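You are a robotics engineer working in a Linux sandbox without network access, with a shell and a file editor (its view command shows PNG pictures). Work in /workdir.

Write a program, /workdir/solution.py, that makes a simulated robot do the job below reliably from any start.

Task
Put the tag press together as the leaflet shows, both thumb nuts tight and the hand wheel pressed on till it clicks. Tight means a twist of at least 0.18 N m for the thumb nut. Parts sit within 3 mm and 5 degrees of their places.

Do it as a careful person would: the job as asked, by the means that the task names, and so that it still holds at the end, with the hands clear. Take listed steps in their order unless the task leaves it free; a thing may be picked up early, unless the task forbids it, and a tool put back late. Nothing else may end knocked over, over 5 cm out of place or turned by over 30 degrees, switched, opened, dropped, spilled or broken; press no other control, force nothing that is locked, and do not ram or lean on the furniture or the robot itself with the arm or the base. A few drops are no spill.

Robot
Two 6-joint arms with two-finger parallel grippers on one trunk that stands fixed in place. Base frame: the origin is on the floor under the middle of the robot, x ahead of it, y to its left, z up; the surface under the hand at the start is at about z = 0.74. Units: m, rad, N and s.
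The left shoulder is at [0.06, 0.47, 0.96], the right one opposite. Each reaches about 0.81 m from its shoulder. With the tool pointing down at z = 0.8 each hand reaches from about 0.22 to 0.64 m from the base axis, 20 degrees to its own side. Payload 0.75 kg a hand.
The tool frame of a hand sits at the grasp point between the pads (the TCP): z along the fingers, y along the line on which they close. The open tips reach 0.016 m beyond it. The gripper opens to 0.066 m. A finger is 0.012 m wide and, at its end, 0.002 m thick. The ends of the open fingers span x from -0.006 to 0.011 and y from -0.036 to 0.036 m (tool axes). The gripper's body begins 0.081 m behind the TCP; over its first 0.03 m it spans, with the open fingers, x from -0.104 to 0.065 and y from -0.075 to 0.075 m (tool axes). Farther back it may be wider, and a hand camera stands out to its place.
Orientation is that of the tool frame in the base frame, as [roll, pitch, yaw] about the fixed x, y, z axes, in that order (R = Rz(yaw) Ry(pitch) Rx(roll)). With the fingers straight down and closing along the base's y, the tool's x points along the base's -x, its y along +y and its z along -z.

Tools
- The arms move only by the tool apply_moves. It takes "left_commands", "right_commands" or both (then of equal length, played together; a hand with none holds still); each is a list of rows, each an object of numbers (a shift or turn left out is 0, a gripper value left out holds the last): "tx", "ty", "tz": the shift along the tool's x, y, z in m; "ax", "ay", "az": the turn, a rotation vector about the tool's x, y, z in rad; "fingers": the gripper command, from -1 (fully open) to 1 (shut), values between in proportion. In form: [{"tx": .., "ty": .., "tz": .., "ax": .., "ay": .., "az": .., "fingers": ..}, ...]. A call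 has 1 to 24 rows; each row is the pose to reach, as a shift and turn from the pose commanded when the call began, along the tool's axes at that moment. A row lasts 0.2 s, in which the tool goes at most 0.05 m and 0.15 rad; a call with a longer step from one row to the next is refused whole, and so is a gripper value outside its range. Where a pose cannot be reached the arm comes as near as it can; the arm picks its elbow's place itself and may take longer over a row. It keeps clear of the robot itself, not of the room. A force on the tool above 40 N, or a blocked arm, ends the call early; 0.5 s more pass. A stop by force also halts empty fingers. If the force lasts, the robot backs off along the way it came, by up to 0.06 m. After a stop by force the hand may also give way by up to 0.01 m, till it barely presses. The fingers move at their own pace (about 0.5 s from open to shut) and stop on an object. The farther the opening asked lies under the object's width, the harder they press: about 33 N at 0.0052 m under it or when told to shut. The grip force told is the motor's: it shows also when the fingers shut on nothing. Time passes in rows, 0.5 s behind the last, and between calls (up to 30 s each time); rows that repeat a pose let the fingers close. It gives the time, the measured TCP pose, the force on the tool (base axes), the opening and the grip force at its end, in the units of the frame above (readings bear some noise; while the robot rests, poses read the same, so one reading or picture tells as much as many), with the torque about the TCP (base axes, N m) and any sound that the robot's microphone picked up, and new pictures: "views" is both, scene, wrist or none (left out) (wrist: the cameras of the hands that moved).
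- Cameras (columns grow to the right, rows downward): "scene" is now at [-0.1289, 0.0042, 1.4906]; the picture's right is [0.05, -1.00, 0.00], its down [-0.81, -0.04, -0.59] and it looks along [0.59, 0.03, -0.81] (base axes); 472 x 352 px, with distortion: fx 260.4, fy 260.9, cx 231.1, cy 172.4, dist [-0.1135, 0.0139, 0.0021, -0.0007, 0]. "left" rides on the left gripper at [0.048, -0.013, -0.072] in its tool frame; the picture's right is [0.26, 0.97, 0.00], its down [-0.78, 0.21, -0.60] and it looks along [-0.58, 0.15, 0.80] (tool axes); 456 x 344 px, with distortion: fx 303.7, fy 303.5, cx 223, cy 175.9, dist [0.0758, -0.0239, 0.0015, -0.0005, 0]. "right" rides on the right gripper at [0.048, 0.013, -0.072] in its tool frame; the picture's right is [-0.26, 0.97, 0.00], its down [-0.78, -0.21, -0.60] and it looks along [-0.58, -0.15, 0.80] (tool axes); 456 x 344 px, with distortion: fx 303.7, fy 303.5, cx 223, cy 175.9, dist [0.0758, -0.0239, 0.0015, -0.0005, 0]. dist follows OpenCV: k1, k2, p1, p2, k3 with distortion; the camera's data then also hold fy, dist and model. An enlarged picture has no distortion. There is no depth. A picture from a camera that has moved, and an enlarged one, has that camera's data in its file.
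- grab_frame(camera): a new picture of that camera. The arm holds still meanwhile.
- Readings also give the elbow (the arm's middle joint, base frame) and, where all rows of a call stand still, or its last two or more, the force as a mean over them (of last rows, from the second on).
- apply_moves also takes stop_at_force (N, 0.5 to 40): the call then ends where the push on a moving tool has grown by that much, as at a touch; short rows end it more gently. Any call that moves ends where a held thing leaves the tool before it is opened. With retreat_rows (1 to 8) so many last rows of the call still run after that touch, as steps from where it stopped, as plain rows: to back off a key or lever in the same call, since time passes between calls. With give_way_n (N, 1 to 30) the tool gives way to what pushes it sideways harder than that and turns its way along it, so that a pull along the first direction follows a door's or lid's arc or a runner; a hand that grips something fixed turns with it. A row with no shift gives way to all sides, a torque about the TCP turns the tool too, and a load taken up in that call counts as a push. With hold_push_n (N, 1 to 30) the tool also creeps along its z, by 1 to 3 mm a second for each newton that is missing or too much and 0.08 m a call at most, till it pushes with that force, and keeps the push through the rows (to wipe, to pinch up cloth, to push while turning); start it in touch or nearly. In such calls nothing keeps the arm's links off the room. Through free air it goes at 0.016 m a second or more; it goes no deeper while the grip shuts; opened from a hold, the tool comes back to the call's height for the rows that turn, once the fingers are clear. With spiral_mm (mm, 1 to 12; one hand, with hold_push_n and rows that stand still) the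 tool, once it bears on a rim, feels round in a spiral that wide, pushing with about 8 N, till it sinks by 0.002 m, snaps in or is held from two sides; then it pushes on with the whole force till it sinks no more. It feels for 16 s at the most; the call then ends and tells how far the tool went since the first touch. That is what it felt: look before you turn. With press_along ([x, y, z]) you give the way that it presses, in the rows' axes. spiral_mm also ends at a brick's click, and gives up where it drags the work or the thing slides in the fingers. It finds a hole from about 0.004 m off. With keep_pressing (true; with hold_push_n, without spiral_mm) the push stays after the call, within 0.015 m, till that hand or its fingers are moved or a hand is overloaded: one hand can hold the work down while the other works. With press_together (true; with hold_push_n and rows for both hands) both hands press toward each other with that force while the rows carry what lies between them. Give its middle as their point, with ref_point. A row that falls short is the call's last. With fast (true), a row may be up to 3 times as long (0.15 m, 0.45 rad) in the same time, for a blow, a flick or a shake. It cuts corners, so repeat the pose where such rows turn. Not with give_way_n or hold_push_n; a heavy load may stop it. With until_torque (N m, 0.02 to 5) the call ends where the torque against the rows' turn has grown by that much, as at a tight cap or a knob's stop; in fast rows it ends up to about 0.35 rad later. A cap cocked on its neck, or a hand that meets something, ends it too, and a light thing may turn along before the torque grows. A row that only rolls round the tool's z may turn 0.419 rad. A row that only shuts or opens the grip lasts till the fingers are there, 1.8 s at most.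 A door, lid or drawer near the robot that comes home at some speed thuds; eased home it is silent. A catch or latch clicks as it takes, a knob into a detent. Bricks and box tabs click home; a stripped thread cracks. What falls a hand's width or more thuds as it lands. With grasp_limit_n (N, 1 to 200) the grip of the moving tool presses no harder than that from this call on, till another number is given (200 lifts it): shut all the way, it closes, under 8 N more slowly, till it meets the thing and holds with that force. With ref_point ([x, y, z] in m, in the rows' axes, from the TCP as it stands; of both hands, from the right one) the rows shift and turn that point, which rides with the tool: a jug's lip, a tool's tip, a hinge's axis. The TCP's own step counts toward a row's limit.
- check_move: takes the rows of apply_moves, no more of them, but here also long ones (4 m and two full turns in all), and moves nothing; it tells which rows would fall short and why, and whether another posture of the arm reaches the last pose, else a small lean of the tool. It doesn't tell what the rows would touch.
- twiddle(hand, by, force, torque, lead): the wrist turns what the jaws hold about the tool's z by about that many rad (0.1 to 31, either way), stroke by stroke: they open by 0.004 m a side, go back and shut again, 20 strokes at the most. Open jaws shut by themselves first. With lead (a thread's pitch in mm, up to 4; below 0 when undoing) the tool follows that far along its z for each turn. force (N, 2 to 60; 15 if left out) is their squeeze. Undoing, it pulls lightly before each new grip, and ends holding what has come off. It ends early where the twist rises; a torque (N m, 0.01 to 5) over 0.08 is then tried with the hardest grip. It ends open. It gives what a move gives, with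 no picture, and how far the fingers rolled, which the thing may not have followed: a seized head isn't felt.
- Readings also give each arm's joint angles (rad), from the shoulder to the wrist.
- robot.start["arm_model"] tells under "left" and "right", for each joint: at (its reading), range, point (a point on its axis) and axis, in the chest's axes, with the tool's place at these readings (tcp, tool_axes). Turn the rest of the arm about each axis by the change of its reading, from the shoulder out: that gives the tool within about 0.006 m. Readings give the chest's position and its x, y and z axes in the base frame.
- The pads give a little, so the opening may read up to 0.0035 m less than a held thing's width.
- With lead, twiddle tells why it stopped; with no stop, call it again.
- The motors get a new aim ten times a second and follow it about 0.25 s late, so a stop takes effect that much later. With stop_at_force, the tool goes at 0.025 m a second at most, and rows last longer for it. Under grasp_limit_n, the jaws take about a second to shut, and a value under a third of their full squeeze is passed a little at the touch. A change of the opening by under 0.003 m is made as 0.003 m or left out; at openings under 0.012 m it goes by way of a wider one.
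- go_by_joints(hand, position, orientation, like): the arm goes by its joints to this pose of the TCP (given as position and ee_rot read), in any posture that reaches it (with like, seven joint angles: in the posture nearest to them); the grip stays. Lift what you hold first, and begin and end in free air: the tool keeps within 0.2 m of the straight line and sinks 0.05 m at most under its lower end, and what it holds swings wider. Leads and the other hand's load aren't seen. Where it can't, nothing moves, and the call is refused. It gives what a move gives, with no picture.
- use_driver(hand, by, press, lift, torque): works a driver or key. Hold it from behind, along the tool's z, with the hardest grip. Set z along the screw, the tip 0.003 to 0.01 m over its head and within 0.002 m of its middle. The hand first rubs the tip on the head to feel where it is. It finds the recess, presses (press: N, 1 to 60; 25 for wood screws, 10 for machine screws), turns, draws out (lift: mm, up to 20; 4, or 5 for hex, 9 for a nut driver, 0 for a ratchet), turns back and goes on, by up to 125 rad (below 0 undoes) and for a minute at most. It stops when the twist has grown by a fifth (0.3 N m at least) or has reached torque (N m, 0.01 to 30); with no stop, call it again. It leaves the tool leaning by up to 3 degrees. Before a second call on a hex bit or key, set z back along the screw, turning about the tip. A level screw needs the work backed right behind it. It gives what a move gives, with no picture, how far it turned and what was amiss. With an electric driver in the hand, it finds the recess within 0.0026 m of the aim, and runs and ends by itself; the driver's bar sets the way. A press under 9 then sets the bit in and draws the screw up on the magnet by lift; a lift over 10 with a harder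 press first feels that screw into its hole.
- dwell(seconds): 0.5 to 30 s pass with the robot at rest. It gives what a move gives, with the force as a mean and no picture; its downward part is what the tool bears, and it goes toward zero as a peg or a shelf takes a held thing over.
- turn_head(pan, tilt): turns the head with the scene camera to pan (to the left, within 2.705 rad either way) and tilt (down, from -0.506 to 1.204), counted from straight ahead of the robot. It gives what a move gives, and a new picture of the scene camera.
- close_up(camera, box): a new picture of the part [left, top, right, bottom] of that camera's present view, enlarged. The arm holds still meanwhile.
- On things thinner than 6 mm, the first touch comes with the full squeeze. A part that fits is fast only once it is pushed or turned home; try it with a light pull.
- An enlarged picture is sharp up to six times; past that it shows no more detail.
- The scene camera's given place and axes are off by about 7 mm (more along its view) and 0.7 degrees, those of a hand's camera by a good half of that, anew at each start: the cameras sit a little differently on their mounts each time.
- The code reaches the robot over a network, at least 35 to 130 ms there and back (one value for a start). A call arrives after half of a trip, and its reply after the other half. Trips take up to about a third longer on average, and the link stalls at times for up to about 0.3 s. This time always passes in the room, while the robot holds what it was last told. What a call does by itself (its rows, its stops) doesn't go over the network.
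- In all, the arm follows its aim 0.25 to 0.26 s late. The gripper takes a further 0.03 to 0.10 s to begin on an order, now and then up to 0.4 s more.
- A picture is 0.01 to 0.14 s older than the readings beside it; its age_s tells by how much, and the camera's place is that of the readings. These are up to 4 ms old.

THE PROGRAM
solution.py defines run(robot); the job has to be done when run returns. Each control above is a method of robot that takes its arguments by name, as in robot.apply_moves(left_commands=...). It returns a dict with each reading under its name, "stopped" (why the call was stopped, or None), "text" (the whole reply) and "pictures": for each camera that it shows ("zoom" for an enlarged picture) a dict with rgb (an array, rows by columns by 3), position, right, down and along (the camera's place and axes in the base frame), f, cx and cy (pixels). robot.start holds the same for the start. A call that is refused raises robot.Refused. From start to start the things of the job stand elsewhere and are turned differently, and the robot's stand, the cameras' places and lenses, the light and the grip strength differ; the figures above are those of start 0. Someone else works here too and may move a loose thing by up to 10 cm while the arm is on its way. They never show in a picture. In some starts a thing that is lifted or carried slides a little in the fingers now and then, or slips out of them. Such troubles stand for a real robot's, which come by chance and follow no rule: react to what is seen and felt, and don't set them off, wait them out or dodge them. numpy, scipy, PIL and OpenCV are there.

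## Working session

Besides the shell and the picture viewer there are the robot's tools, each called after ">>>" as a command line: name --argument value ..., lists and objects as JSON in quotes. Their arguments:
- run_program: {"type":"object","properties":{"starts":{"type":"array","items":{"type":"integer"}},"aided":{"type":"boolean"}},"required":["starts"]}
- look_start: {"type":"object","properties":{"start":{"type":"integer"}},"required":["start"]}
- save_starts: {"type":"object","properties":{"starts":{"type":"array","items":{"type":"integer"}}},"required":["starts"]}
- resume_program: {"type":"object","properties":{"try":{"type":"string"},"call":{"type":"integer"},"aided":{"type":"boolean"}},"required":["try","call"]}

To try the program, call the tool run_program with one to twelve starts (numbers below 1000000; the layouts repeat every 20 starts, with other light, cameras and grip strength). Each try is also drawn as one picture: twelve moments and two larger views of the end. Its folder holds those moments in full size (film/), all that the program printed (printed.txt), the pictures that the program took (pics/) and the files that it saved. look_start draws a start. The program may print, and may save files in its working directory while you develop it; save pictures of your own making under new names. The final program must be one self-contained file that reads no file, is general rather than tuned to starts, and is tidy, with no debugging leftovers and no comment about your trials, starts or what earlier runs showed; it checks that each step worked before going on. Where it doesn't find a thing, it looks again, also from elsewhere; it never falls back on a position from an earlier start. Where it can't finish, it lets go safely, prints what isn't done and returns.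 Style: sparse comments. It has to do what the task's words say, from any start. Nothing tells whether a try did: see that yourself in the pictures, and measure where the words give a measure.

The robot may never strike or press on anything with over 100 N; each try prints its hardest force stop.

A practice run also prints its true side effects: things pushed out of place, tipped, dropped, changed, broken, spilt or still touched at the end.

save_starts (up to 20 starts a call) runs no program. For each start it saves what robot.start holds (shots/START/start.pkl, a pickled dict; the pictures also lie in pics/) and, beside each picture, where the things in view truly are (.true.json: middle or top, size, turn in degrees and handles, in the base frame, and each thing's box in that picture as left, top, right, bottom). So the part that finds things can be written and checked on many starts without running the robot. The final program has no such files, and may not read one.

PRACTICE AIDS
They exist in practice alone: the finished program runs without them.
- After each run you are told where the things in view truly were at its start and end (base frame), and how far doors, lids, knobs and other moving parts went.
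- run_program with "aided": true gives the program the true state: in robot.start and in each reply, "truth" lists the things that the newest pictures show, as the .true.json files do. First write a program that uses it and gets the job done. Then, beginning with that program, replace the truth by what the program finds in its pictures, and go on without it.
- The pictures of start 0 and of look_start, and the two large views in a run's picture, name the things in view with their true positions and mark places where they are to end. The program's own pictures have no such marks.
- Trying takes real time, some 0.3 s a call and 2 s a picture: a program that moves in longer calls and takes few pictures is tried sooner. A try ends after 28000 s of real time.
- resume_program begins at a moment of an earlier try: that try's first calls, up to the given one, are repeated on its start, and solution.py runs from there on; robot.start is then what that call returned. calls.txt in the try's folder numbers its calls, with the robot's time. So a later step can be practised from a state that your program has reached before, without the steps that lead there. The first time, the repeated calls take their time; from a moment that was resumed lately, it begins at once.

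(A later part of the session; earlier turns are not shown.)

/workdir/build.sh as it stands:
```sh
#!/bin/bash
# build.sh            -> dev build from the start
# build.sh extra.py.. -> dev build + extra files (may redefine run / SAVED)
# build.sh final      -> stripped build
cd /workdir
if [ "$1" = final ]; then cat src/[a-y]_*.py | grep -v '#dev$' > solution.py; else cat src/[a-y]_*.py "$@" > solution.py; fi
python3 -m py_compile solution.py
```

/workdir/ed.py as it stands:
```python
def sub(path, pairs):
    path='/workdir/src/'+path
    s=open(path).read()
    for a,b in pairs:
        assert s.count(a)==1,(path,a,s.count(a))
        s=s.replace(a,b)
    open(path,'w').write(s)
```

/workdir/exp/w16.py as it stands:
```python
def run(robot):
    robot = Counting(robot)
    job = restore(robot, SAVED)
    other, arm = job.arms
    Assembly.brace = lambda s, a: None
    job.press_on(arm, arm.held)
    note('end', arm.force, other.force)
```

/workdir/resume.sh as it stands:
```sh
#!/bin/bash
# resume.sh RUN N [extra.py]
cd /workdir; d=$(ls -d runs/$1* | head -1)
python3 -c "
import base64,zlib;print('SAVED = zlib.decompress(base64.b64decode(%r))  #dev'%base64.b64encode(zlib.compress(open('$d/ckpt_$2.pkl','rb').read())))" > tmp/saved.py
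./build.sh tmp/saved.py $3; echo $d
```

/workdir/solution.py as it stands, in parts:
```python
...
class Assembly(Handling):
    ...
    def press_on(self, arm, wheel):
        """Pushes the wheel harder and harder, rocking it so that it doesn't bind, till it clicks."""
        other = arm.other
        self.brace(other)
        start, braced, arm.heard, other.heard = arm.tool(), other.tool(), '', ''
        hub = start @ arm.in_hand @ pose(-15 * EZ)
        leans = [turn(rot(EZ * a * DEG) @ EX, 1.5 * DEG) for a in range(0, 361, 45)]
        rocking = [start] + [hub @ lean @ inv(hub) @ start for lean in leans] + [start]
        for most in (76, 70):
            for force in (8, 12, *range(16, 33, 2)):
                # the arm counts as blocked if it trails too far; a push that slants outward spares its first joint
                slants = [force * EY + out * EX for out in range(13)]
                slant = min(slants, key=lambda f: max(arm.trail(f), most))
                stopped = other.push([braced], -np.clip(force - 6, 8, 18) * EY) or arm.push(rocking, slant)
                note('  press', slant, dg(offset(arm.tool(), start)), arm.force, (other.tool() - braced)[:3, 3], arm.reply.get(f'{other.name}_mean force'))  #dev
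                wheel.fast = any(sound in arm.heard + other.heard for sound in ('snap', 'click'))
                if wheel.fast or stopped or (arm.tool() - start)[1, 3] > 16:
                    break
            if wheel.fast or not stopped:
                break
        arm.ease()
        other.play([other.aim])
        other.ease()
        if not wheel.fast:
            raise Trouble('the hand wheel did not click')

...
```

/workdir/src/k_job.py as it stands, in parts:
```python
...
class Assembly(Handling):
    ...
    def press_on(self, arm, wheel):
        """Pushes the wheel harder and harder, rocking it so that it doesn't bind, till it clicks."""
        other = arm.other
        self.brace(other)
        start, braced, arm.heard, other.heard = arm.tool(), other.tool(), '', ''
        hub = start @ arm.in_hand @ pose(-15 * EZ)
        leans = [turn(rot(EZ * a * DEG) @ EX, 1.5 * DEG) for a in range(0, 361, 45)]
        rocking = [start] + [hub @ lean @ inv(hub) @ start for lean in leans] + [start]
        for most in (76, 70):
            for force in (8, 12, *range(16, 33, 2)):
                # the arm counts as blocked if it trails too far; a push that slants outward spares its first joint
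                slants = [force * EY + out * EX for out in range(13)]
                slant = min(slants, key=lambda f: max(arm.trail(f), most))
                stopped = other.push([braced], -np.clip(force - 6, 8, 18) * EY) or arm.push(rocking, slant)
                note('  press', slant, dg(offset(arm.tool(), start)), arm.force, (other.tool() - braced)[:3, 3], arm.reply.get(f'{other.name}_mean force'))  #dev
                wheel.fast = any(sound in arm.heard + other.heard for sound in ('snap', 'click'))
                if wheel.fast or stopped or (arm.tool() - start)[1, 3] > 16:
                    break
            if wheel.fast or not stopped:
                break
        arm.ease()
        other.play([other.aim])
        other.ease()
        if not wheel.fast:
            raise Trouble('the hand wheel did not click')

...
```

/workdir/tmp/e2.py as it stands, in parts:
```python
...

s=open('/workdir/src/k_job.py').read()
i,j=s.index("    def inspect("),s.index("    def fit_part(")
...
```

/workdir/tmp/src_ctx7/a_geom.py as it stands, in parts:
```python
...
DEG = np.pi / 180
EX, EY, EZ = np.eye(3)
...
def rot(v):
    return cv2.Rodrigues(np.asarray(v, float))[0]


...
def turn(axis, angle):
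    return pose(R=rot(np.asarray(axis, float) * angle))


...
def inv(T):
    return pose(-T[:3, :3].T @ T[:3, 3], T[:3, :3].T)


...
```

>>> resume_program --try "042_start0" --call 914

```text
start 0: the program ran to its end; ended at 1788 s after 13 calls; force stops 0; side effects: tp wheel is still touched; picture: runs/046_start0/film.png
truly, at the start (base frame, m): forked bearing middle [0.394, 0.287, 0.772], turned 124.0 degrees; brass pressure block middle [0.433, -0.159, 0.755], turned 166.0 degrees; forked bearing middle [0.381, 0.34, 0.772], turned 156.0 degrees; brass pressure block middle [0.523, -0.019, 0.755], turned 99.0 degrees; black roller middle [0.465, 0.265, 0.76], turned 0.0 degrees; steel roller middle [0.525, 0.254, 0.76], turned 1.0 degrees; press bed plate middle [0.59, 0.272, 0.76], turned 0.0 degrees; press bridge middle [0.588, -0.07, 0.76], turned -90.0 degrees; thumb nut middle [0.449, -0.091, 0.754], turned -21.0 degrees; thumb nut middle [0.347, 0.158, 0.754], turned -158.0 degrees; hand wheel middle [0.533, -0.21, 0.757], turned 148.0 degrees; tag press frame middle [0.5, 0.09, 0.807], turned -90.0 degrees; tag press board middle [0.49, 0.09, 0.748], turned -90.0 degrees
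truly, at the end (base frame, m): forked bearing middle [0.499, 0.047, 0.796], turned -91.0 degrees; forked bearing middle [0.5, 0.134, 0.796], turned -91.0 degrees; brass pressure block middle [0.5, 0.134, 0.835], turned -91.0 degrees; black roller middle [0.499, 0.091, 0.785], turned -1.0 degrees; steel roller middle [0.499, 0.081, 0.821], turned -1.0 degrees; press bed plate middle [0.501, 0.091, 0.803], turned 89.0 degrees; press bridge middle [0.5, 0.091, 0.85], turned -91.0 degrees; thumb nut middle [0.519, 0.047, 0.862], turned -4.0 degrees; thumb nut middle [0.48, 0.134, 0.862], turned 71.0 degrees; hand wheel middle [0.498, 0.013, 0.821], turned 179.0 degrees; tag press frame middle [0.5, 0.09, 0.807], turned -91.0 degrees; tag press board middle [0.49, 0.091, 0.748], turned -90.0 degrees; tag press leaflet middle [0.782, 0.098, 0.873], turned -85.0 degrees; tea towel middle [0.693, 0.527, 0.762], its own corners [[0.829, 0.541, 0.741], [0.709, 0.589, 0.741], [0.566, 0.443, 0.741], [0.673, 0.58, 0.77]], 20% lying open
```

```bash
cd /workdir && d=$(ls -d runs/* | tail -1); echo $d; cat $d/notes.txt | cut -c1-220
```

```text
runs/046_start0
  press [0. 8. 0.] [-1.29  1.04  0.73  0.39  0.05  0.32] [ -5.76 -11.78   0.7 ] [0.5  0.   0.52] [-0.94, 8.83, -1.52]
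  press [ 0. 12.  0.] [-1.37  1.52  0.74  0.53  0.22  0.21] [ -4.95 -15.1   -0.57] [0.91 0.12 1.74] [0.5, 8.64, -1.49]
  press [ 0. 16.  0.] [-1.59  1.91  0.94  0.61  0.38  0.38] [ -4.08 -18.77  -1.54] [1.01 0.3  2.47] [-0.73, 10.67, -0.81]
  press [ 0. 18.  0.] [-1.87  2.1   2.04  0.61  0.09  0.22] [ -7.26 -22.49   0.22] [1.32 0.22 2.98] [5.27, 11.25, -2.5]
  said right ['heard: snap']
  press [ 1. 20.  0.] [-2.06  3.47  1.86  0.87  0.31  0.23] [ -4.35 -22.05  -1.94] [1.62 0.42 3.5 ] [2.1, 14.25, -1.4]
end [ 4.06  2.27 -1.64] [-0.87 -0.07 -0.39]
```

```bash
cd /workdir; ./resume.sh 042_start0 914 exp/w16.py; sed -i "s/for sound in ('snap', 'click'))/for sound in ('xxx',))/" solution.py
```

```text
runs/042_start0
```

>>> resume_program --try "042_start0" --call 914

```text
start 0: the program crashed; ended at 1828 s after 33 calls; force stops 2, the hardest at 40 N; side effects: tp wheel is still touched; picture: runs/047_start0/film.png
truly, at the start (base frame, m): forked bearing middle [0.394, 0.287, 0.772], turned 124.0 degrees; brass pressure block middle [0.433, -0.159, 0.755], turned 166.0 degrees; forked bearing middle [0.381, 0.34, 0.772], turned 156.0 degrees; brass pressure block middle [0.523, -0.019, 0.755], turned 99.0 degrees; black roller middle [0.465, 0.265, 0.76], turned 0.0 degrees; steel roller middle [0.525, 0.254, 0.76], turned 1.0 degrees; press bed plate middle [0.59, 0.272, 0.76], turned 0.0 degrees; press bridge middle [0.588, -0.07, 0.76], turned -90.0 degrees; thumb nut middle [0.449, -0.091, 0.754], turned -21.0 degrees; thumb nut middle [0.347, 0.158, 0.754], turned -158.0 degrees; hand wheel middle [0.533, -0.21, 0.757], turned 148.0 degrees; tag press frame middle [0.5, 0.09, 0.807], turned -90.0 degrees; tag press board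 middle [0.49, 0.09, 0.748], turned -90.0 degrees
truly, at the end (base frame, m): forked bearing middle [0.501, 0.048, 0.796], turned -90.0 degrees; forked bearing middle [0.501, 0.135, 0.796], turned -90.0 degrees; brass pressure block middle [0.501, 0.135, 0.835], turned -90.0 degrees; black roller middle [0.501, 0.092, 0.785], turned 0.0 degrees; steel roller middle [0.501, 0.082, 0.821], turned -5.0 degrees; press bed plate middle [0.502, 0.092, 0.803], turned 90.0 degrees; press bridge middle [0.502, 0.092, 0.85], turned -90.0 degrees; thumb nut middle [0.521, 0.048, 0.862], turned -3.0 degrees; thumb nut middle [0.481, 0.135, 0.862], turned 71.0 degrees; hand wheel middle [0.502, 0.014, 0.822], turned -180.0 degrees; tag press frame middle [0.501, 0.092, 0.807], turned -90.0 degrees; tag press board middle [0.491, 0.092, 0.748], turned -90.0 degrees; tag press leaflet middle [0.782, 0.098, 0.873], turned -85.0 degrees; tea towel middle [0.693, 0.527, 0.762], its own corners [[0.829, 0.541, 0.741], [0.709, 0.589, 0.741], [0.566, 0.443, 0.741], [0.673, 0.58, 0.77]], 20% lying open
Traceback (most recent call last):
  File "solution.py", line 2140, in run
    job.press_on(arm, arm.held)
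    ~~~~~~~~~~~~^^^^^^^^^^^^^^^
  File "solution.py", line 2056, in press_on
    raise Trouble('the hand wheel did not click')
<run_path>.Trouble: the hand wheel did not click
```

```bash
cd /workdir && d=$(ls -d runs/* | tail -1); echo $d; cat $d/notes.txt | cut -c1-220; ./build.sh; cat src/g_scene.py
```

```text
runs/047_start0
  press [0. 8. 0.] [-1.59  1.13  0.83  0.39  0.05  0.32] [ -6.08 -11.56   0.76] [0.62 0.02 0.52] [-0.77, 8.4, -1.87]
  press [ 0. 12.  0.] [-1.5   1.63  1.32  0.33 -0.05  0.27] [ -3.54 -14.85  -0.99] [1.02 0.12 1.75] [0.4, 8.74, -1.22]
  press [ 0. 16.  0.] [-1.48  2.11  1.04  0.64  0.07  0.34] [ -3.7  -18.65  -1.22] [1.1  0.3  2.47] [-0.01, 10.72, -1.13]
  press [ 0. 18.  0.] [-1.39  2.11  1.24  0.64  0.36  0.33] [ -4.06 -20.05  -1.1 ] [1.21 0.09 3.09] [-0.14, 13.03, -1.04]
  said right ['heard: snap']
  press [ 1. 20.  0.] [-1.79  3.41  1.53  0.56  0.27  0.15] [ -3.91 -20.98  -2.07] [1.54 0.22 3.7 ] [4.35, 13.77, -1.35]
  press [ 2. 22.  0.] [-0.24  4.13  2.3   0.48  0.12  0.05] [ -9.05 -26.14  -0.77] [1.54 0.22 4.21] [0.33, 17.03, -1.5]
  press [ 4. 24.  0.] [ 0.49  4.94  1.9   0.57  0.27 -0.29] [ -9.91 -27.99  -0.82] [1.66 0.2  5.75] [-0.3, 19.59, 0.19]
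  said right ['stopped in row 4 (right hand): the force on the tool passed its limit at 40 N (the readings are from after the stop); the commanded pose is now the measured one']
  press [ 6. 26.  0.] [1.74 4.35 2.37 0.51 0.24 0.72] [ 0.7 -2.4 -2. ] [2.16 1.35 5.45] None
  press [0. 8. 0.] [-0.69  4.69  0.67  1.06  0.16 -0.44] [-3.38 -7.91  1.13] [2.98 0.71 5.12] [3.27, 7.98, -0.56]
  press [ 0. 12.  0.] [-0.55  5.2   1.15  0.89  0.01 -0.2 ] [ -2.2  -12.45  -1.46] [2.46 0.79 4.21] [-0.01, 9.32, -0.37]
  press [ 0. 16.  0.] [-0.53  5.7   1.35  0.93 -0.24 -0.36] [ -4.34 -18.35  -1.11] [2.54 0.78 4.1 ] [1.18, 11.56, -0.63]
  press [ 0. 18.  0.] [-0.16  6.4   0.94  0.97 -0.13 -0.24] [ -4.82 -21.39  -1.45] [2.44 0.88 4.  ] [-1.44, 13.56, -0.19]
  press [ 2. 20.  0.] [ 0.86  7.1   1.64  1.06 -0.34 -0.57] [ -7.56 -24.09  -1.73] [2.65 0.99 4.61] [-0.2, 16.32, 0.22]
  press [ 4. 22.  0.] [ 1.56  7.94  2.39  0.72 -0.22 -0.47] [-11.76 -25.95  -0.95] [2.65 0.96 5.44] [-3.32, 18.38, -0.24]
  said right ['stopped in row 5 (right hand): the force on the tool passed its limit at 40 N (the readings are from after the stop); the commanded pose is now the measured one']
  press [ 6. 24.  0.] [ 2.78  7.54  1.98  0.87 -0.05  0.25] [ 1.4 -2.1 -0.7] [2.93 1.76 5.86] None


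# ---------------------------------------------------------------- finding things with the scene camera

class Scene:
    """Where everything is. The frame's axes serve as the world's: the board's top is at height 0."""
    NEAR = (-20, 0), (-20, 200), (-20, -220)
    FAR = (-230, 230), (-230, -230), (0, 480), (0, -480)

    def __init__(self, robot):
        self.robot, self.parts, self.stands, self.mistaken = robot, [], [], []
        self.wide = self.camera = self.board_tone = None
        self.press, self.board = FRAME, WORLD

    def things(self, *skip):
        return [(FRAME, WORLD)] + [(p.kind.shape, p.T) for p in self.parts if p not in skip]

    def seated(self):
        return [p for p in self.parts if p.seat is not None]

    def loose(self):
        """The parts that don't belong to the landmark."""
        return [(p.kind.shape, p.T) for p in self.parts if p.seat is None or p.kind in (NUT, WHEEL)]

    def spare(self, kind):
        return [p for p in self.parts if p.kind is kind and p.seat is None]

    def update_press(self):
        """The frame and the parts in it, as one landmark."""
        inside = [s.moved(p.T) for p in self.seated() if p.kind not in (NUT, WHEEL) for s in p.kind.shape.solids]
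        self.press = Shape(FRAME.solids + inside, pitch=2.5)

    def beyond_board(self, P):
        """How far points lie outside the board's edges, along x and along y."""
        return np.abs(P[..., :2] - apply(self.board, (*BOARD_MIDDLE, 0))[:2]) - BOARD_HALF

    def support(self, xy):
        """The height of the top that a thing would lie on there."""
        column = np.c_[np.tile(xy[:2], (112, 1)), np.arange(112) + 0.5]
        solid = self.press.holds(column)
        if solid.any():
            return column[solid, 2].max() + 0.5
        return 0.0 if self.beyond_board(xy).max() < 0 else -BOARD_THICKNESS

    def close_up(self, pixel, zoom):
        size = np.array([self.wide.w, self.wide.h])
        half = size / zoom / 2
        middle = np.clip(pixel, half, size - half)
        box = [int(v) for v in np.r_[middle - half, middle + half]]
        return View(self.robot.close_up(camera='scene', box=box)['pictures']['zoom'])

    def close_up_of(self, point, zoom=4):
        return self.close_up(self.wide.project(apply(inv(self.camera), point)), zoom)

    def find_frame(self):
        """Places the scene camera by the frame. Returns the pose of the robot's base."""
        for pan, tilt in ((0, 0.95), (0.5, 0.9), (-0.5, 0.9), (0, 0.7)):
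            self.wide = wide = View(self.robot.turn_head(pan=pan, tilt=tilt)['pictures']['scene'])
            tone = wide.tone - np.median(wide.tone, (0, 1))
            pink = cv2.blur(((tone[..., 1] > 0.3) & (tone[..., 2] < 0)).astype(np.float32), (21, 21))
            for row, col in peaks(pink, 3, 21):
                view = self.close_up(np.array([col, row]), 4)
                middle = on_level(wide, wide.told, (col, row), TABLE_HEIGHT + 40)
                guesses = [pose((*middle[:2], TABLE_HEIGHT + BOARD_THICKNESS), rot(EZ * yaw * DEG))
                           for yaw in range(-40, 41, 5)]
                fit = search((view, view.told, []), FRAME, guesses, 40, spread((30, 30, 8), (0.8, 0.8, 10)))[0]
                snap('frame', view, view.told, [(FRAME, fit.T)], f'{fit.score:.2f}')  #dev
                if fit.score > 0.43:
                    level = pose((*fit.T[:2, 3], TABLE_HEIGHT + BOARD_THICKNESS), rot(EZ * yaw_of(fit.T)))
                    self.camera = inv(fit.T) @ view.told
                    bare = view.cover(BOARD, inv(self.camera)) & ~view.cover(FRAME, inv(self.camera))
                    self.board_tone = np.median(view.tone[bare], 0)
                    return inv(level)
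        raise Trouble('the press frame was not found')

    def foreground(self, shot):
        """The colours as against the board's, and the pixels that show nothing known."""
        view, cam, hiding = shot
        back, rim = inv(cam), np.ones((7, 7), np.uint8)
        grown = lambda shape, T: cv2.dilate(view.cover(shape, back @ T).astype(np.uint8), rim) > 0
        board, known = view.cover(BOARD, back @ self.board), np.zeros((view.h, view.w), bool)
        for shape, T, _ in hiding:
            known |= grown(shape, T)
        bare = board & ~known & ~grown(FRAME, WORLD)
        tone = view.tone - (np.median(view.tone[bare], 0) if hiding and bare.any() else self.board_tone)
        table = np.median(tone[~board & ~known], 0) if (~board & ~known).any() else np.zeros(3)
        known |= grown(BOARD, self.board) & (np.linalg.norm(tone / (0.3, 0.06, 0.06), axis=2) < 1)
        known |= (cv2.erode(board.astype(np.uint8), rim) == 0) & (np.linalg.norm((tone - table) / (0.17, 0.07, 0.07), axis=2) < 1)
        for shape, T, colour in [(FRAME, WORLD, PINK)] + [(p.kind.shape, p.T, p.kind.colour) for p in self.parts]:
            known |= grown(shape, T) & (likeness(tone, colour) > 0.02)
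        return tone, ~known & view.cover(WORK_AREA, back @ self.board)

    def lying_poses(self, kind, view, cam, pixel, step):
        """The poses in which a part seen at this pixel may lie."""
        guesses = [pose(-kind.way * d) @ T for T in kind.seats for d in np.arange(0, kind.rims[0] + 8, 8)]
        guesses = [T for T in guesses if np.linalg.norm(on_level(view, cam, pixel, T[2, 3]) - T[:3, 3]) < kind.radius]
        for lie in kind.lies:
            turned = [turn(EZ, yaw) @ lie for yaw in kind.yaws(lie, step)]
            for level in LEVELS:
                spot = on_level(view, cam, pixel, level + lie[2, 3])
                if any(abs(self.support(spot[:2] + d) - level) < 2 for d in ((0, 0), (8, 8), (-8, 8), (8, -8), (-8, -8))):
                    guesses += [pose((*spot[:2], level or kind.lift)) @ T for T in turned]
            spot = on_level(view, cam, pixel, lie[2, 3] - 2)
            beyond = self.beyond_board(spot)
            for k in np.nonzero(beyond > -kind.radius)[0]:
                if lie is kind.lies[0] and beyond.max() < kind.radius < 40:
                    axis = np.cross(EZ, np.eye(3)[k] * np.sign(spot[k]))
                    guesses += [pose(spot, rot(axis * tilt * DEG) @ T[:3, :3]) for T in turned for tilt in (20, 40)]
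        return guesses

    def settled(self, kind, T, cam):
        """The pose, slid along the line of sight till the part no longer sinks into the board or the table."""
        for distance in range(20):
            U = pose(distance * unit((cam - T)[:3, 3])) @ T
            P = apply(inv(self.board) @ U, kind.points)
            if min(BOARD.depth(P).min(), P[:, 2].min() + BOARD_THICKNESS) > -1.2:
                return U
        return T

    @staticmethod
    def lying_flat(kind, T):
        """The pose laid flat on the nearest top, as a list that is empty if it is far from that."""
        flat, angle = kind.levelled(T)
        level = min(LEVELS + (kind.lift,), key=lambda z: abs(T[2, 3] - flat[2, 3] - z))
        return [raised(flat, level)] if angle < 7 * DEG and abs(T[2, 3] - flat[2, 3] - level) < 3.5 else []

    def candidates(self, kind, shot, tone, free):
        view, cam, hiding = shot
        match, back = likeness(tone, kind.colour), inv(cam)
        scale = view.f[0] / np.linalg.norm(on_level(view, cam, (view.w / 2, view.h / 2), 0) - cam[:3, 3])
        size = int(min(kind.radius, 40) * 1.3 * scale) | 1
        near, far = (cv2.GaussianBlur((match * free).astype(np.float32), (0, 0), size / k) for k in (3, 1))
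        blurred = near - 1.5 * far
        found = []
        for row, col in peaks(blurred, 4 + len(kind.seats), size):
            if blurred[row, col] < 0.05:
                break
            guesses = self.lying_poses(kind, view, cam, (col, row), 15 if kind.radius < 40 else 6)
            others = hiding + [(s, T, 0.5) for s, T in self.things()]
            for fit in search((view, cam, others), kind.shape, guesses or [WORLD], int(kind.radius / 2 + 6),
                              spread((15, 15, 1.5), (4, 4, 15)), keep=8):
                covered = view.cover(kind.shape, back @ fit.T)
                whole = view.inside(view.project(apply(back @ fit.T, kind.shape.points))).mean()
                around = (cv2.dilate(covered.astype(np.uint8), np.ones((13, 13), np.uint8)) > 0) & ~covered
                if covered.any():
                    fit.score *= whole * np.sqrt(min(1, (match * (0.3 + 0.7 * free))[covered].mean() / 0.55))
                    fit.score *= (1 - (match * free)[around].mean()) * (0.95 + 0.05 * fit.T[2, 2]) / FAINT.get(kind, 1)
                    fit.T = self.settled(kind, fit.T, cam)
                    fit.score *= 0.7 ** sum(k is kind and np.linalg.norm(p - fit.T[:3, 3]) < 12 for k, p in self.mistaken)
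                    found.append(fit)
        return found

    def recognise(self, shots, kinds):
        """Adds the missing parts of these kinds that the pictures show."""
        seen = [(shot, *self.foreground(shot)) for shot in shots]
        for kind in kinds:
            fits = [fit for args in seen for fit in self.candidates(kind, *args)] if self.missing(kind) else []
            for fit in sorted(fits, key=lambda f: -f.score):
                core = apply(fit.T, 0.8 * kind.points[::5])
                if any(s.holds(apply(inv(T), core)).mean() > 0.08 for s, T in self.things()):
                    continue
                note('survey', kind.name, fit.score, fit.count, tw(fit.T), 'taken' if fit.score > 0.3 and self.missing(kind) else '')  #dev
                if fit.score < 0.3 or not self.missing(kind):
                    break
                self.parts.append(Part(kind, fit.T))
                for (view, cam, _), _, free in seen:
                    free &= ~view.cover(kind.shape, inv(cam) @ fit.T)
        for view, cam, _ in shots[-3:]: snap('survey', view, cam, self.things())  #dev

    def survey(self):
        """Looks with the scene camera for every part that is not yet in its seat."""
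        shots = []
        for spots in (self.NEAR, self.FAR):
            shots += [(self.close_up_of((*spot, 20)), self.camera, []) for spot in spots]
            self.parts = self.seated()
            self.recognise(shots, (BED, BRIDGE, WHEEL, BLOCK, BLACK_ROLLER, NUT, BEARING, STEEL_ROLLER))
            if not any(self.missing(kind) for kind in KINDS):
                break
        self.stands = self.stands or [(p.kind.stand, pose((*p.T[:2, 3], 0), rot(EZ * yaw_of(p.T))))
                                      for p in self.parts if p.kind.stand]

    def missing(self, kind):
        return len(kind.seats) - sum(p.kind is kind for p in self.parts)
```

```bash
cd /workdir && python3 - <<'E'
from ed import sub
sub('k_job.py',[("""        leans = [turn(rot(EZ * a * DEG) @ EX, 1.5 * DEG) for a in range(0, 361, 45)]
        rocking = [start] + [hub @ lean @ inv(hub) @ start for lean in leans] + [start]
        for most in (76, 70):
""","""        for most, lean in ((76, 1.5 * DEG), (74, 0.6 * DEG)):
            leans = [turn(rot(EZ * a * DEG) @ EX, lean) for a in range(0, 361, 45)]
            rocking = [start] + [hub @ T @ inv(hub) @ start for T in leans] + [start]
"""),("range(16, 33, 2)","range(16, 31, 2)")])
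E
./build.sh final; awk 'length>120 {print FILENAME":"FNR": "length}' solution.py | wc -l; cat src/a_geom.py src/b_view.py src/c_fit.py
```

```text
16
"""Puts the tag press together. Lengths are in mm except in the calls to the robot."""
import cv2
import numpy as np
from scipy.optimize import least_squares
from scipy.spatial import ConvexHull
from scipy.spatial.transform import Rotation

DEG = np.pi / 180
EX, EY, EZ = np.eye(3)
DOWN = np.diag([-1.0, 1.0, -1.0])


# ---------------------------------------------------------------- poses

def rot(v):
    return cv2.Rodrigues(np.asarray(v, float))[0]


def rotvec(R):
    return Rotation.from_matrix(R[:3, :3]).as_rotvec()


def pose(p=(0, 0, 0), R=None):
    T = np.eye(4)
    T[:3, 3] = p
    if R is not None:
        T[:3, :3] = R
    return T


def turn(axis, angle):
    return pose(R=rot(np.asarray(axis, float) * angle))


def raised(T, height):
    return pose((0, 0, height)) @ T


def backed(T, distance):
    """A tool pose drawn back along its fingers."""
    return T @ pose((0, 0, -distance))


def inv(T):
    return pose(-T[:3, :3].T @ T[:3, 3], T[:3, :3].T)


def apply(T, P):
    return np.asarray(P, float) @ T[:3, :3].T + T[:3, 3]


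def unit(v):
    v = np.asarray(v, float)
    return v / (np.linalg.norm(v, axis=-1, keepdims=True) + 1e-12)


def wrap(a, period=2 * np.pi):
    return (a + period / 2) % period - period / 2


def twist(T):
    return np.r_[T[:3, 3], rotvec(T)]


def screw(x):
    return pose(x[:3], rot(x[3:]))


def offset(T, base):
    """The shift and the turn, in the outer axes, that take the pose base to T."""
    return np.r_[T[:3, 3] - base[:3, 3], rotvec(T[:3, :3] @ base[:3, :3].T)]


def nudged(T, x):
    return pose(T[:3, 3] + x[:3], rot(x[3:]) @ T[:3, :3])


def yaw_of(T):
    return np.arctan2(T[1, 0], T[0, 0])


def tilt_of(T):
    return np.arccos(np.clip(T[2, 2], -1, 1))


def align(a, b):
    """The smallest rotation that takes direction a to direction b."""
    a, b = unit(a), unit(b)
    c = np.cross(a, b)
    return rot(unit(c) * np.arctan2(np.linalg.norm(c), a @ b))


# ---------------------------------------------------------------- solids

class Solid:
    """A convex polyhedron. A smooth one shows only its outline, a plain one no edges at all."""

    def __init__(self, points, kind='sharp'):
        self.points = np.asarray(points, float)
        hull = ConvexHull(self.points)
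        eq = hull.equations
        self.planes = eq[np.unique(eq.round(4), axis=0, return_index=True)[1]]
        self.faces, self.kind, self.round = hull.simplices, kind, None
        self.lines = []
        for i, (face, near) in enumerate(zip(hull.simplices, hull.neighbors)):
            for k, j in enumerate(near):
                if kind != 'plain' and j > i and eq[i, :3] @ eq[j, :3] < 0.999:
                    self.lines.append((*self.points[np.delete(face, k)], eq[i, :3], eq[j, :3]))

    def moved(self, T):
        solid = Solid(apply(T, self.points), self.kind)
        if self.round:
            solid.round = (*apply(T, self.round[:2]), self.round[2])
        return solid


def box(x, y, z, kind='sharp'):
    return Solid([(a, b, c) for a in x for b in y for c in z], kind)


def circle(centre, axis, radius, n):
    """Points on a circle and the tangents there."""
    R = align(EZ, axis) if axis[2] > -0.99 else np.diag([1., -1, -1])
    a = (np.arange(n) + 0.5) * 2 * np.pi / n
    out = np.c_[np.cos(a), np.sin(a), 0 * a] @ R.T
    return np.asarray(centre, float) + radius * out, np.cross(axis, out)


def cylinder(a, b, radius, end_radius=None):
    a, b = np.asarray(a, float), np.asarray(b, float)
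    radii = radius, end_radius or radius
    axis = unit(b - a)
    s = Solid(np.vstack([circle(c, axis, r, 16)[0] for c, r in zip((a, b), radii)]), 'plain')
    s.round = a, b, radii
    return s


class Shape:
    """A union of solids, with sample points on its true edges. Rings are further round edges."""

    def __init__(self, solids, rings=(), pitch=2.0):
        self.solids, self.pitch = solids, pitch
        self.planes = np.vstack([s.planes for s in solids])
        self.first = np.cumsum([0] + [len(s.planes) for s in solids[:-1]])
        self.points = np.vstack([s.points for s in solids])
        self.low, self.high = self.points.min(0), self.points.max(0)
        rings, rows = list(rings), [np.zeros((0, 13))]
        for s in solids:
            for a, b, n1, n2 in s.lines:
                n = max(1, int(np.linalg.norm(b - a) / pitch))
                p = a + (b - a) * ((np.arange(n) + 0.5) / n)[:, None]
                smooth = s.kind == 'smooth' or n1 @ n2 > 0.85
                rows.append(np.c_[p, np.tile(np.r_[unit(b - a), n1, n2, smooth], (n, 1))])
            if s.round:
                a, b, radii = s.round
                rings += [(c, unit(b - a), r) for c, r in zip((a, b), radii)]
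        rows = np.vstack(rows)
        P, D, u = rows[:, :3], rows[:, 3:6], rows[:, 6:9]
        filled = sum(self.holds(P + 0.2 * (np.cos(a) * u + np.sin(a) * np.cross(D, u))).astype(int)
                     for a in (np.arange(16) + 0.5) * np.pi / 8)
        rows = [rows[np.where(rows[:, 12] > 0, filled <= 8, (filled != 8) & (filled < 15))]]
        for c, axis, r in rings:
            p, d = circle(c, np.asarray(axis, float), r, max(12, int(2 * np.pi * r / pitch)))
            rows.append(np.c_[p, d, np.zeros((len(p), 7))])
        self.rows = np.vstack(rows)

    def depth(self, P):
        """About how far the points lie outside the shape (below 0: inside)."""
        d = P @ self.planes[:, :3].T + self.planes[:, 3]
        return np.maximum.reduceat(d, self.first, axis=1).min(axis=1)

    def holds(self, P):
        return self.depth(P) < 0

    def hides(self, eye, P, grow=-0.15):
        """Which points are hidden from the eye by this shape."""
        n = self.planes[:, :3].astype(np.float32)
        gap = (grow - self.planes[:, 3] - self.planes[:, :3] @ eye).astype(np.float32)
        rate = (P - eye).astype(np.float32) @ n.T
        rate[rate == 0] = 1e-9
        t = gap / rate
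        enter = np.maximum.reduceat(np.where(rate < 0, t, 0), self.first, axis=1)
        leave = np.minimum.reduceat(np.where(rate > 0, t, 1), self.first, axis=1)
        return (np.maximum(enter, 0) < np.minimum(leave, 1)).any(axis=1)

    def edges(self, eye):
        """The edge and outline samples that the shape itself doesn't hide from the eye."""
        rows = self.rows
        facing = [((eye - rows[:, :3]) * rows[:, k:k + 3]).sum(1) for k in (6, 9)]
        rows = rows[(rows[:, 12] == 0) | (facing[0] * facing[1] < 0)]
        P, D = [rows[:, :3]], [rows[:, 3:6]]
        for s in self.solids:
            if s.round:
                a, b, (ra, rb) = s.round
                axis = unit(b - a)
                off = (eye - a) - axis * ((eye - a) @ axis)
                c = ra / (np.linalg.norm(off) + 1e-9)
                if c < 0.9:
                    n = max(1, int(np.linalg.norm(b - a) / self.pitch))
                    k = ((np.arange(n) + 0.5) / n)[:, None]
                    for sign in (-1, 1):
                        out = c * unit(off) + sign * np.sqrt(1 - c * c) * np.cross(axis, unit(off))
                        p, q = a + ra * out, b + rb * out
                        P.append(p + (q - p) * k)
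                        D.append(np.tile(unit(q - p), (n, 1)))
        P, D = np.vstack(P), np.vstack(D)
        seen = ~self.hides(eye, P)
        return P[seen], D[seen]


# ---------------------------------------------------------------- pictures

class View:
    """One picture. Poses that go with it are in the camera's axes: right, down, along."""

    def __init__(self, pic):
        self.rgb = np.asarray(pic['rgb'])[..., :3].astype(np.uint8)
        self.h, self.w = self.rgb.shape[:2]
        self.f = np.array([pic['f'], pic.get('fy', pic['f'])], float)
        self.c = np.array([pic['cx'], pic['cy']], float)
        self.dist = np.asarray(pic.get('dist', np.zeros(5)), float)
        R = Rotation.from_matrix(np.array([pic['right'], pic['down'], pic['along']]).T).as_matrix()
        self.told = pose(1000 * np.asarray(pic['position'], float), R)
        smooth = cv2.GaussianBlur(self.rgb.astype(np.float32), (0, 0), 0.7)
        log = np.log(smooth + 12)
        r, g, b = np.moveaxis(log, 2, 0)
        self.tone = np.dstack([(r + g + b) / 3, 1.2 * (r - g), 1.2 * (g - b)]).astype(np.float32)
        self._maps = {}

    def project(self, P):
        z = np.maximum(P[..., 2], 1.0)
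        x, y = P[..., 0] / z, P[..., 1] / z
        k1, k2, p1, p2, k3 = self.dist
        r2 = np.minimum(x * x + y * y, 2.0)
        k = 1 + r2 * (k1 + r2 * (k2 + r2 * k3))
        return np.stack([x * k + 2 * p1 * x * y + p2 * (r2 + 2 * x * x),
                         y * k + p1 * (r2 + 2 * y * y) + 2 * p2 * x * y], -1) * self.f + self.c

    def rays(self, uv):
        K = np.array([[self.f[0], 0, self.c[0]], [0, self.f[1], self.c[1]], [0, 0, 1]])
        xy = cv2.undistortPoints(np.asarray(uv, float).reshape(-1, 1, 2), K, self.dist)[:, 0]
        return np.c_[xy, np.ones(len(xy))]

    def inside(self, uv, margin=3):
        return ((uv >= margin) & (uv <= [self.w - 1 - margin, self.h - 1 - margin])).all(-1)

    def sample(self, image, uv):
        uv = uv.astype(np.float32)
        return cv2.remap(image, uv[..., 0], uv[..., 1], cv2.INTER_LINEAR, borderMode=cv2.BORDER_REPLICATE)

    def widened(self, blur):
        """Edge strength from 0 to 1 for eight directions of the normal, spread over blur pixels."""
        if blur not in self._maps:
            gx = cv2.Sobel(self.tone, cv2.CV_32F, 1, 0, scale=0.125)
            gy = cv2.Sobel(self.tone, cv2.CV_32F, 0, 1, scale=0.125)
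            disc = cv2.getStructuringElement(cv2.MORPH_ELLIPSE, (2 * blur + 1, 2 * blur + 1))
            maps = []
            for a in np.arange(8) * np.pi / 8:
                c, s = float(np.cos(a)), float(np.sin(a))
                across, along = np.linalg.norm(gx * c + gy * s, axis=2), np.linalg.norm(gy * c - gx * s, axis=2)
                e = cv2.GaussianBlur(np.maximum(across - 1.5 * along, 0), (0, 0), 0.8)
                e = cv2.GaussianBlur(cv2.dilate(e / (e + 0.02), disc), (0, 0), blur / 2)
                maps.append(np.pad(e, 1, constant_values=0.2))
            self._maps[blur] = np.array(maps)
        return self._maps[blur]

    def outline(self, shape, T, others=()):
        """Visible edge samples of a shape at pose T: model points, pixels and unit normals."""
        P, D = shape.edges(inv(T)[:3, 3])
        C = apply(T, P)
        uv = self.project(C)
        keep = (C[:, 2] > 15) & self.inside(uv)
        for other, U, grow in others:
            if keep.any():
                back = inv(U)
                keep[keep] = ~other.hides(back[:3, 3], apply(back, C[keep]), grow)
        P, D, C, uv = P[keep], D[keep], C[keep], uv[keep]
        d = self.project(C + 0.5 * D @ T[:3, :3].T) - uv
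        size = np.linalg.norm(d, axis=1)
        keep = size * C[:, 2] / self.f[0] > 0.15
        return P[keep], uv[keep], (d / (size[:, None] + 1e-9))[keep][:, ::-1] * [1, -1]

    def find_edges(self, uv, normal, reach):
        """Offsets and strengths of the three strongest edges along each normal."""
        s = np.arange(-reach - 2, reach + 3)
        line = uv[:, None] + normal[:, None] * s[None, :, None]
        side = (normal[:, ::-1] * [1, -1])[:, None]
        tone = sum(self.sample(self.tone, line + k * side) for k in (-1.5, 0, 1.5)) / 3
        g = np.linalg.norm(tone[:, 2:] - tone[:, :-2], axis=2) / 2
        a, b, c = g[:, :-2], g[:, 1:-1], g[:, 2:]
        peak = np.where((b >= a) & (b > c), b, 0)
        offset = s[2:-2] + 0.5 * (a - c) / np.minimum(a - 2 * b + c, -1e-9)
        best = np.argsort(-peak, axis=1)[:, :3]
        return np.take_along_axis(offset, best, 1), np.take_along_axis(peak, best, 1)

    def cover(self, shape, T):
        """The pixels that a shape covers."""
        mask = np.zeros((self.h, self.w), np.uint8)
        for s in shape.solids:
            C = apply(T, s.points)
            if C[:, 2].min() > 5:
                cv2.fillConvexPoly(mask, cv2.convexHull(np.round(self.project(C) * 4).astype(np.int32)), 1, shift=2)
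        return mask > 0


# ---------------------------------------------------------------- fitting shapes to pictures

class Fit:
    def __init__(self, T, score=0.0, count=0, info=None):
        self.T, self.score, self.count, self.info = T, score, count, info


def spread(shift, angle):
    """The information matrix of a guess with these standard deviations (mm, degrees), one or three each."""
    return np.diag(1 / np.r_[np.ones(3) * shift, np.ones(3) * angle * DEG] ** 2)


def edge_rows(view, cam, T, P, normal):
    """Pixels of the points, and how they move along their normals as the pose T is nudged."""
    C = apply(inv(cam) @ T, P)
    z = np.maximum(C[:, 2], 1)
    n = normal * view.f
    g = np.c_[n / z[:, None], -(n * C[:, :2]).sum(1) / z ** 2] @ cam[:3, :3].T
    return view.project(C), np.c_[g, np.cross(P @ T[:3, :3].T, g)]


def refine(shots, shape, T, prior, guess=None, reaches=(6, 3, 2)):
    """Fits a shape's pose to the edges in several pictures, each as (view, its pose, occluders)."""
    guess = T if guess is None else guess
    H, score, count = 0 * prior, 0.0, 0
    for reach in reaches:
        found = []
        for view, cam, others in shots:
            back = inv(cam)
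            P, uv, normal = view.outline(shape, back @ T, [(s, back @ U, g) for s, U, g in others])
            if len(P):
                found.append((view, cam, P, uv, normal) + view.find_edges(uv, normal, reach + 1))
        count = sum(len(f[2]) for f in found)
        if count < 8:
            return Fit(T, 0.0, count, 0 * prior)
        for width in np.geomspace(reach + 1, max(reach / 2, 1.3), 4):
            H, b, score = 0 * prior, -prior @ offset(T, guess), 0.0
            for view, cam, P, uv, normal, shifts, strength in found:
                now, J = edge_rows(view, cam, T, P, normal)
                gap = shifts - ((now - uv) * normal).sum(1)[:, None]
                weight = strength / (strength + 0.02) * np.maximum(1 - (gap / width) ** 2, 0) ** 2
                weight[strength < 0.008] = 0
                k = np.arange(len(P)), weight.argmax(1)
                w = weight[k] * min(1.0, 60 / len(P) + 0.1)
                H = H + (J.T * w) @ J / (width / 2) ** 2
                b = b + (J.T * w) @ gap[k] / (width / 2) ** 2
                score += weight[k].sum()
            T = nudged(T, np.linalg.solve(H + prior, b))
    return Fit(T, score / count, count, H)


def best_shifts(view, uv, normal, reach, blur):
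    """Scores every shift of an outline by up to reach pixels. Returns the scores and the step."""
    step = max(1, int(blur))
    maps = view.widened(blur)
    bins = np.round(np.arctan2(normal[:, 1], normal[:, 0]) / (np.pi / 8)).astype(int) % 8
    s = np.arange(-(reach // step), reach // step + 1) * step
    x = np.clip(np.round(uv[:, 0]).astype(int)[:, None] + s + 1, 0, view.w + 1)
    y = np.clip(np.round(uv[:, 1]).astype(int)[:, None] + s + 1, 0, view.h + 1)
    return maps[bins[:, None, None], y[:, :, None], x[:, None, :]].mean(0), s


def peaks(score, count, apart=2):
    """Rows and columns of the highest local peaks."""
    score = np.where(score >= cv2.dilate(score, np.ones((3, 3), np.uint8)), score, -1)
    found = []
    while len(found) < count and score.max() > 0:
        row, col = np.unravel_index(score.argmax(), score.shape)
        score[max(row - apart, 0):row + apart + 1, max(col - apart, 0):col + apart + 1] = -1
        found.append((row, col))
    return found


def search(shot, shape, guesses, reach, prior, keep=4, blur=2):
    """Slides each guessed pose over the picture, and refines the best matches."""
    view, cam, others = shot
    back = inv(cam)
    others = [(s, back @ U, g) for s, U, g in others]
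    starts = []
    for T in guesses:
        P, uv, normal = view.outline(shape, back @ T, others)
        if len(P) < 12:
            continue
        every = max(1, len(P) // 200)
        score, s = best_shifts(view, uv[::every], normal[::every], reach, blur)
        depth = np.median(apply(back @ T, P)[:, 2])
        for r, c in peaks(score, 3):
            shift = cam[:3, :3] @ np.r_[[s[c], s[r]] / view.f * depth, 0]
            starts.append((score[r, c], pose(shift) @ T, T))
    starts.sort(key=lambda e: -e[0])
    fits = [refine([shot], shape, T, prior, guess, (3 * blur, 4, 2)) for _, T, guess in starts[:keep]]
    return sorted(fits, key=lambda f: -f.score) or [Fit(guesses[0], info=0 * prior)]


def on_level(view, cam, pixel, height):
    """The point at this height that a pixel shows."""
    ray = cam[:3, :3] @ view.rays(pixel)[0]
    return cam[:3, 3] + ray * (height - cam[2, 3]) / min(ray[2], -0.05)


def likeness(tone, colour):
    return np.exp(-0.5 * (((tone - colour[0]) / colour[1]) ** 2).sum(-1))
```

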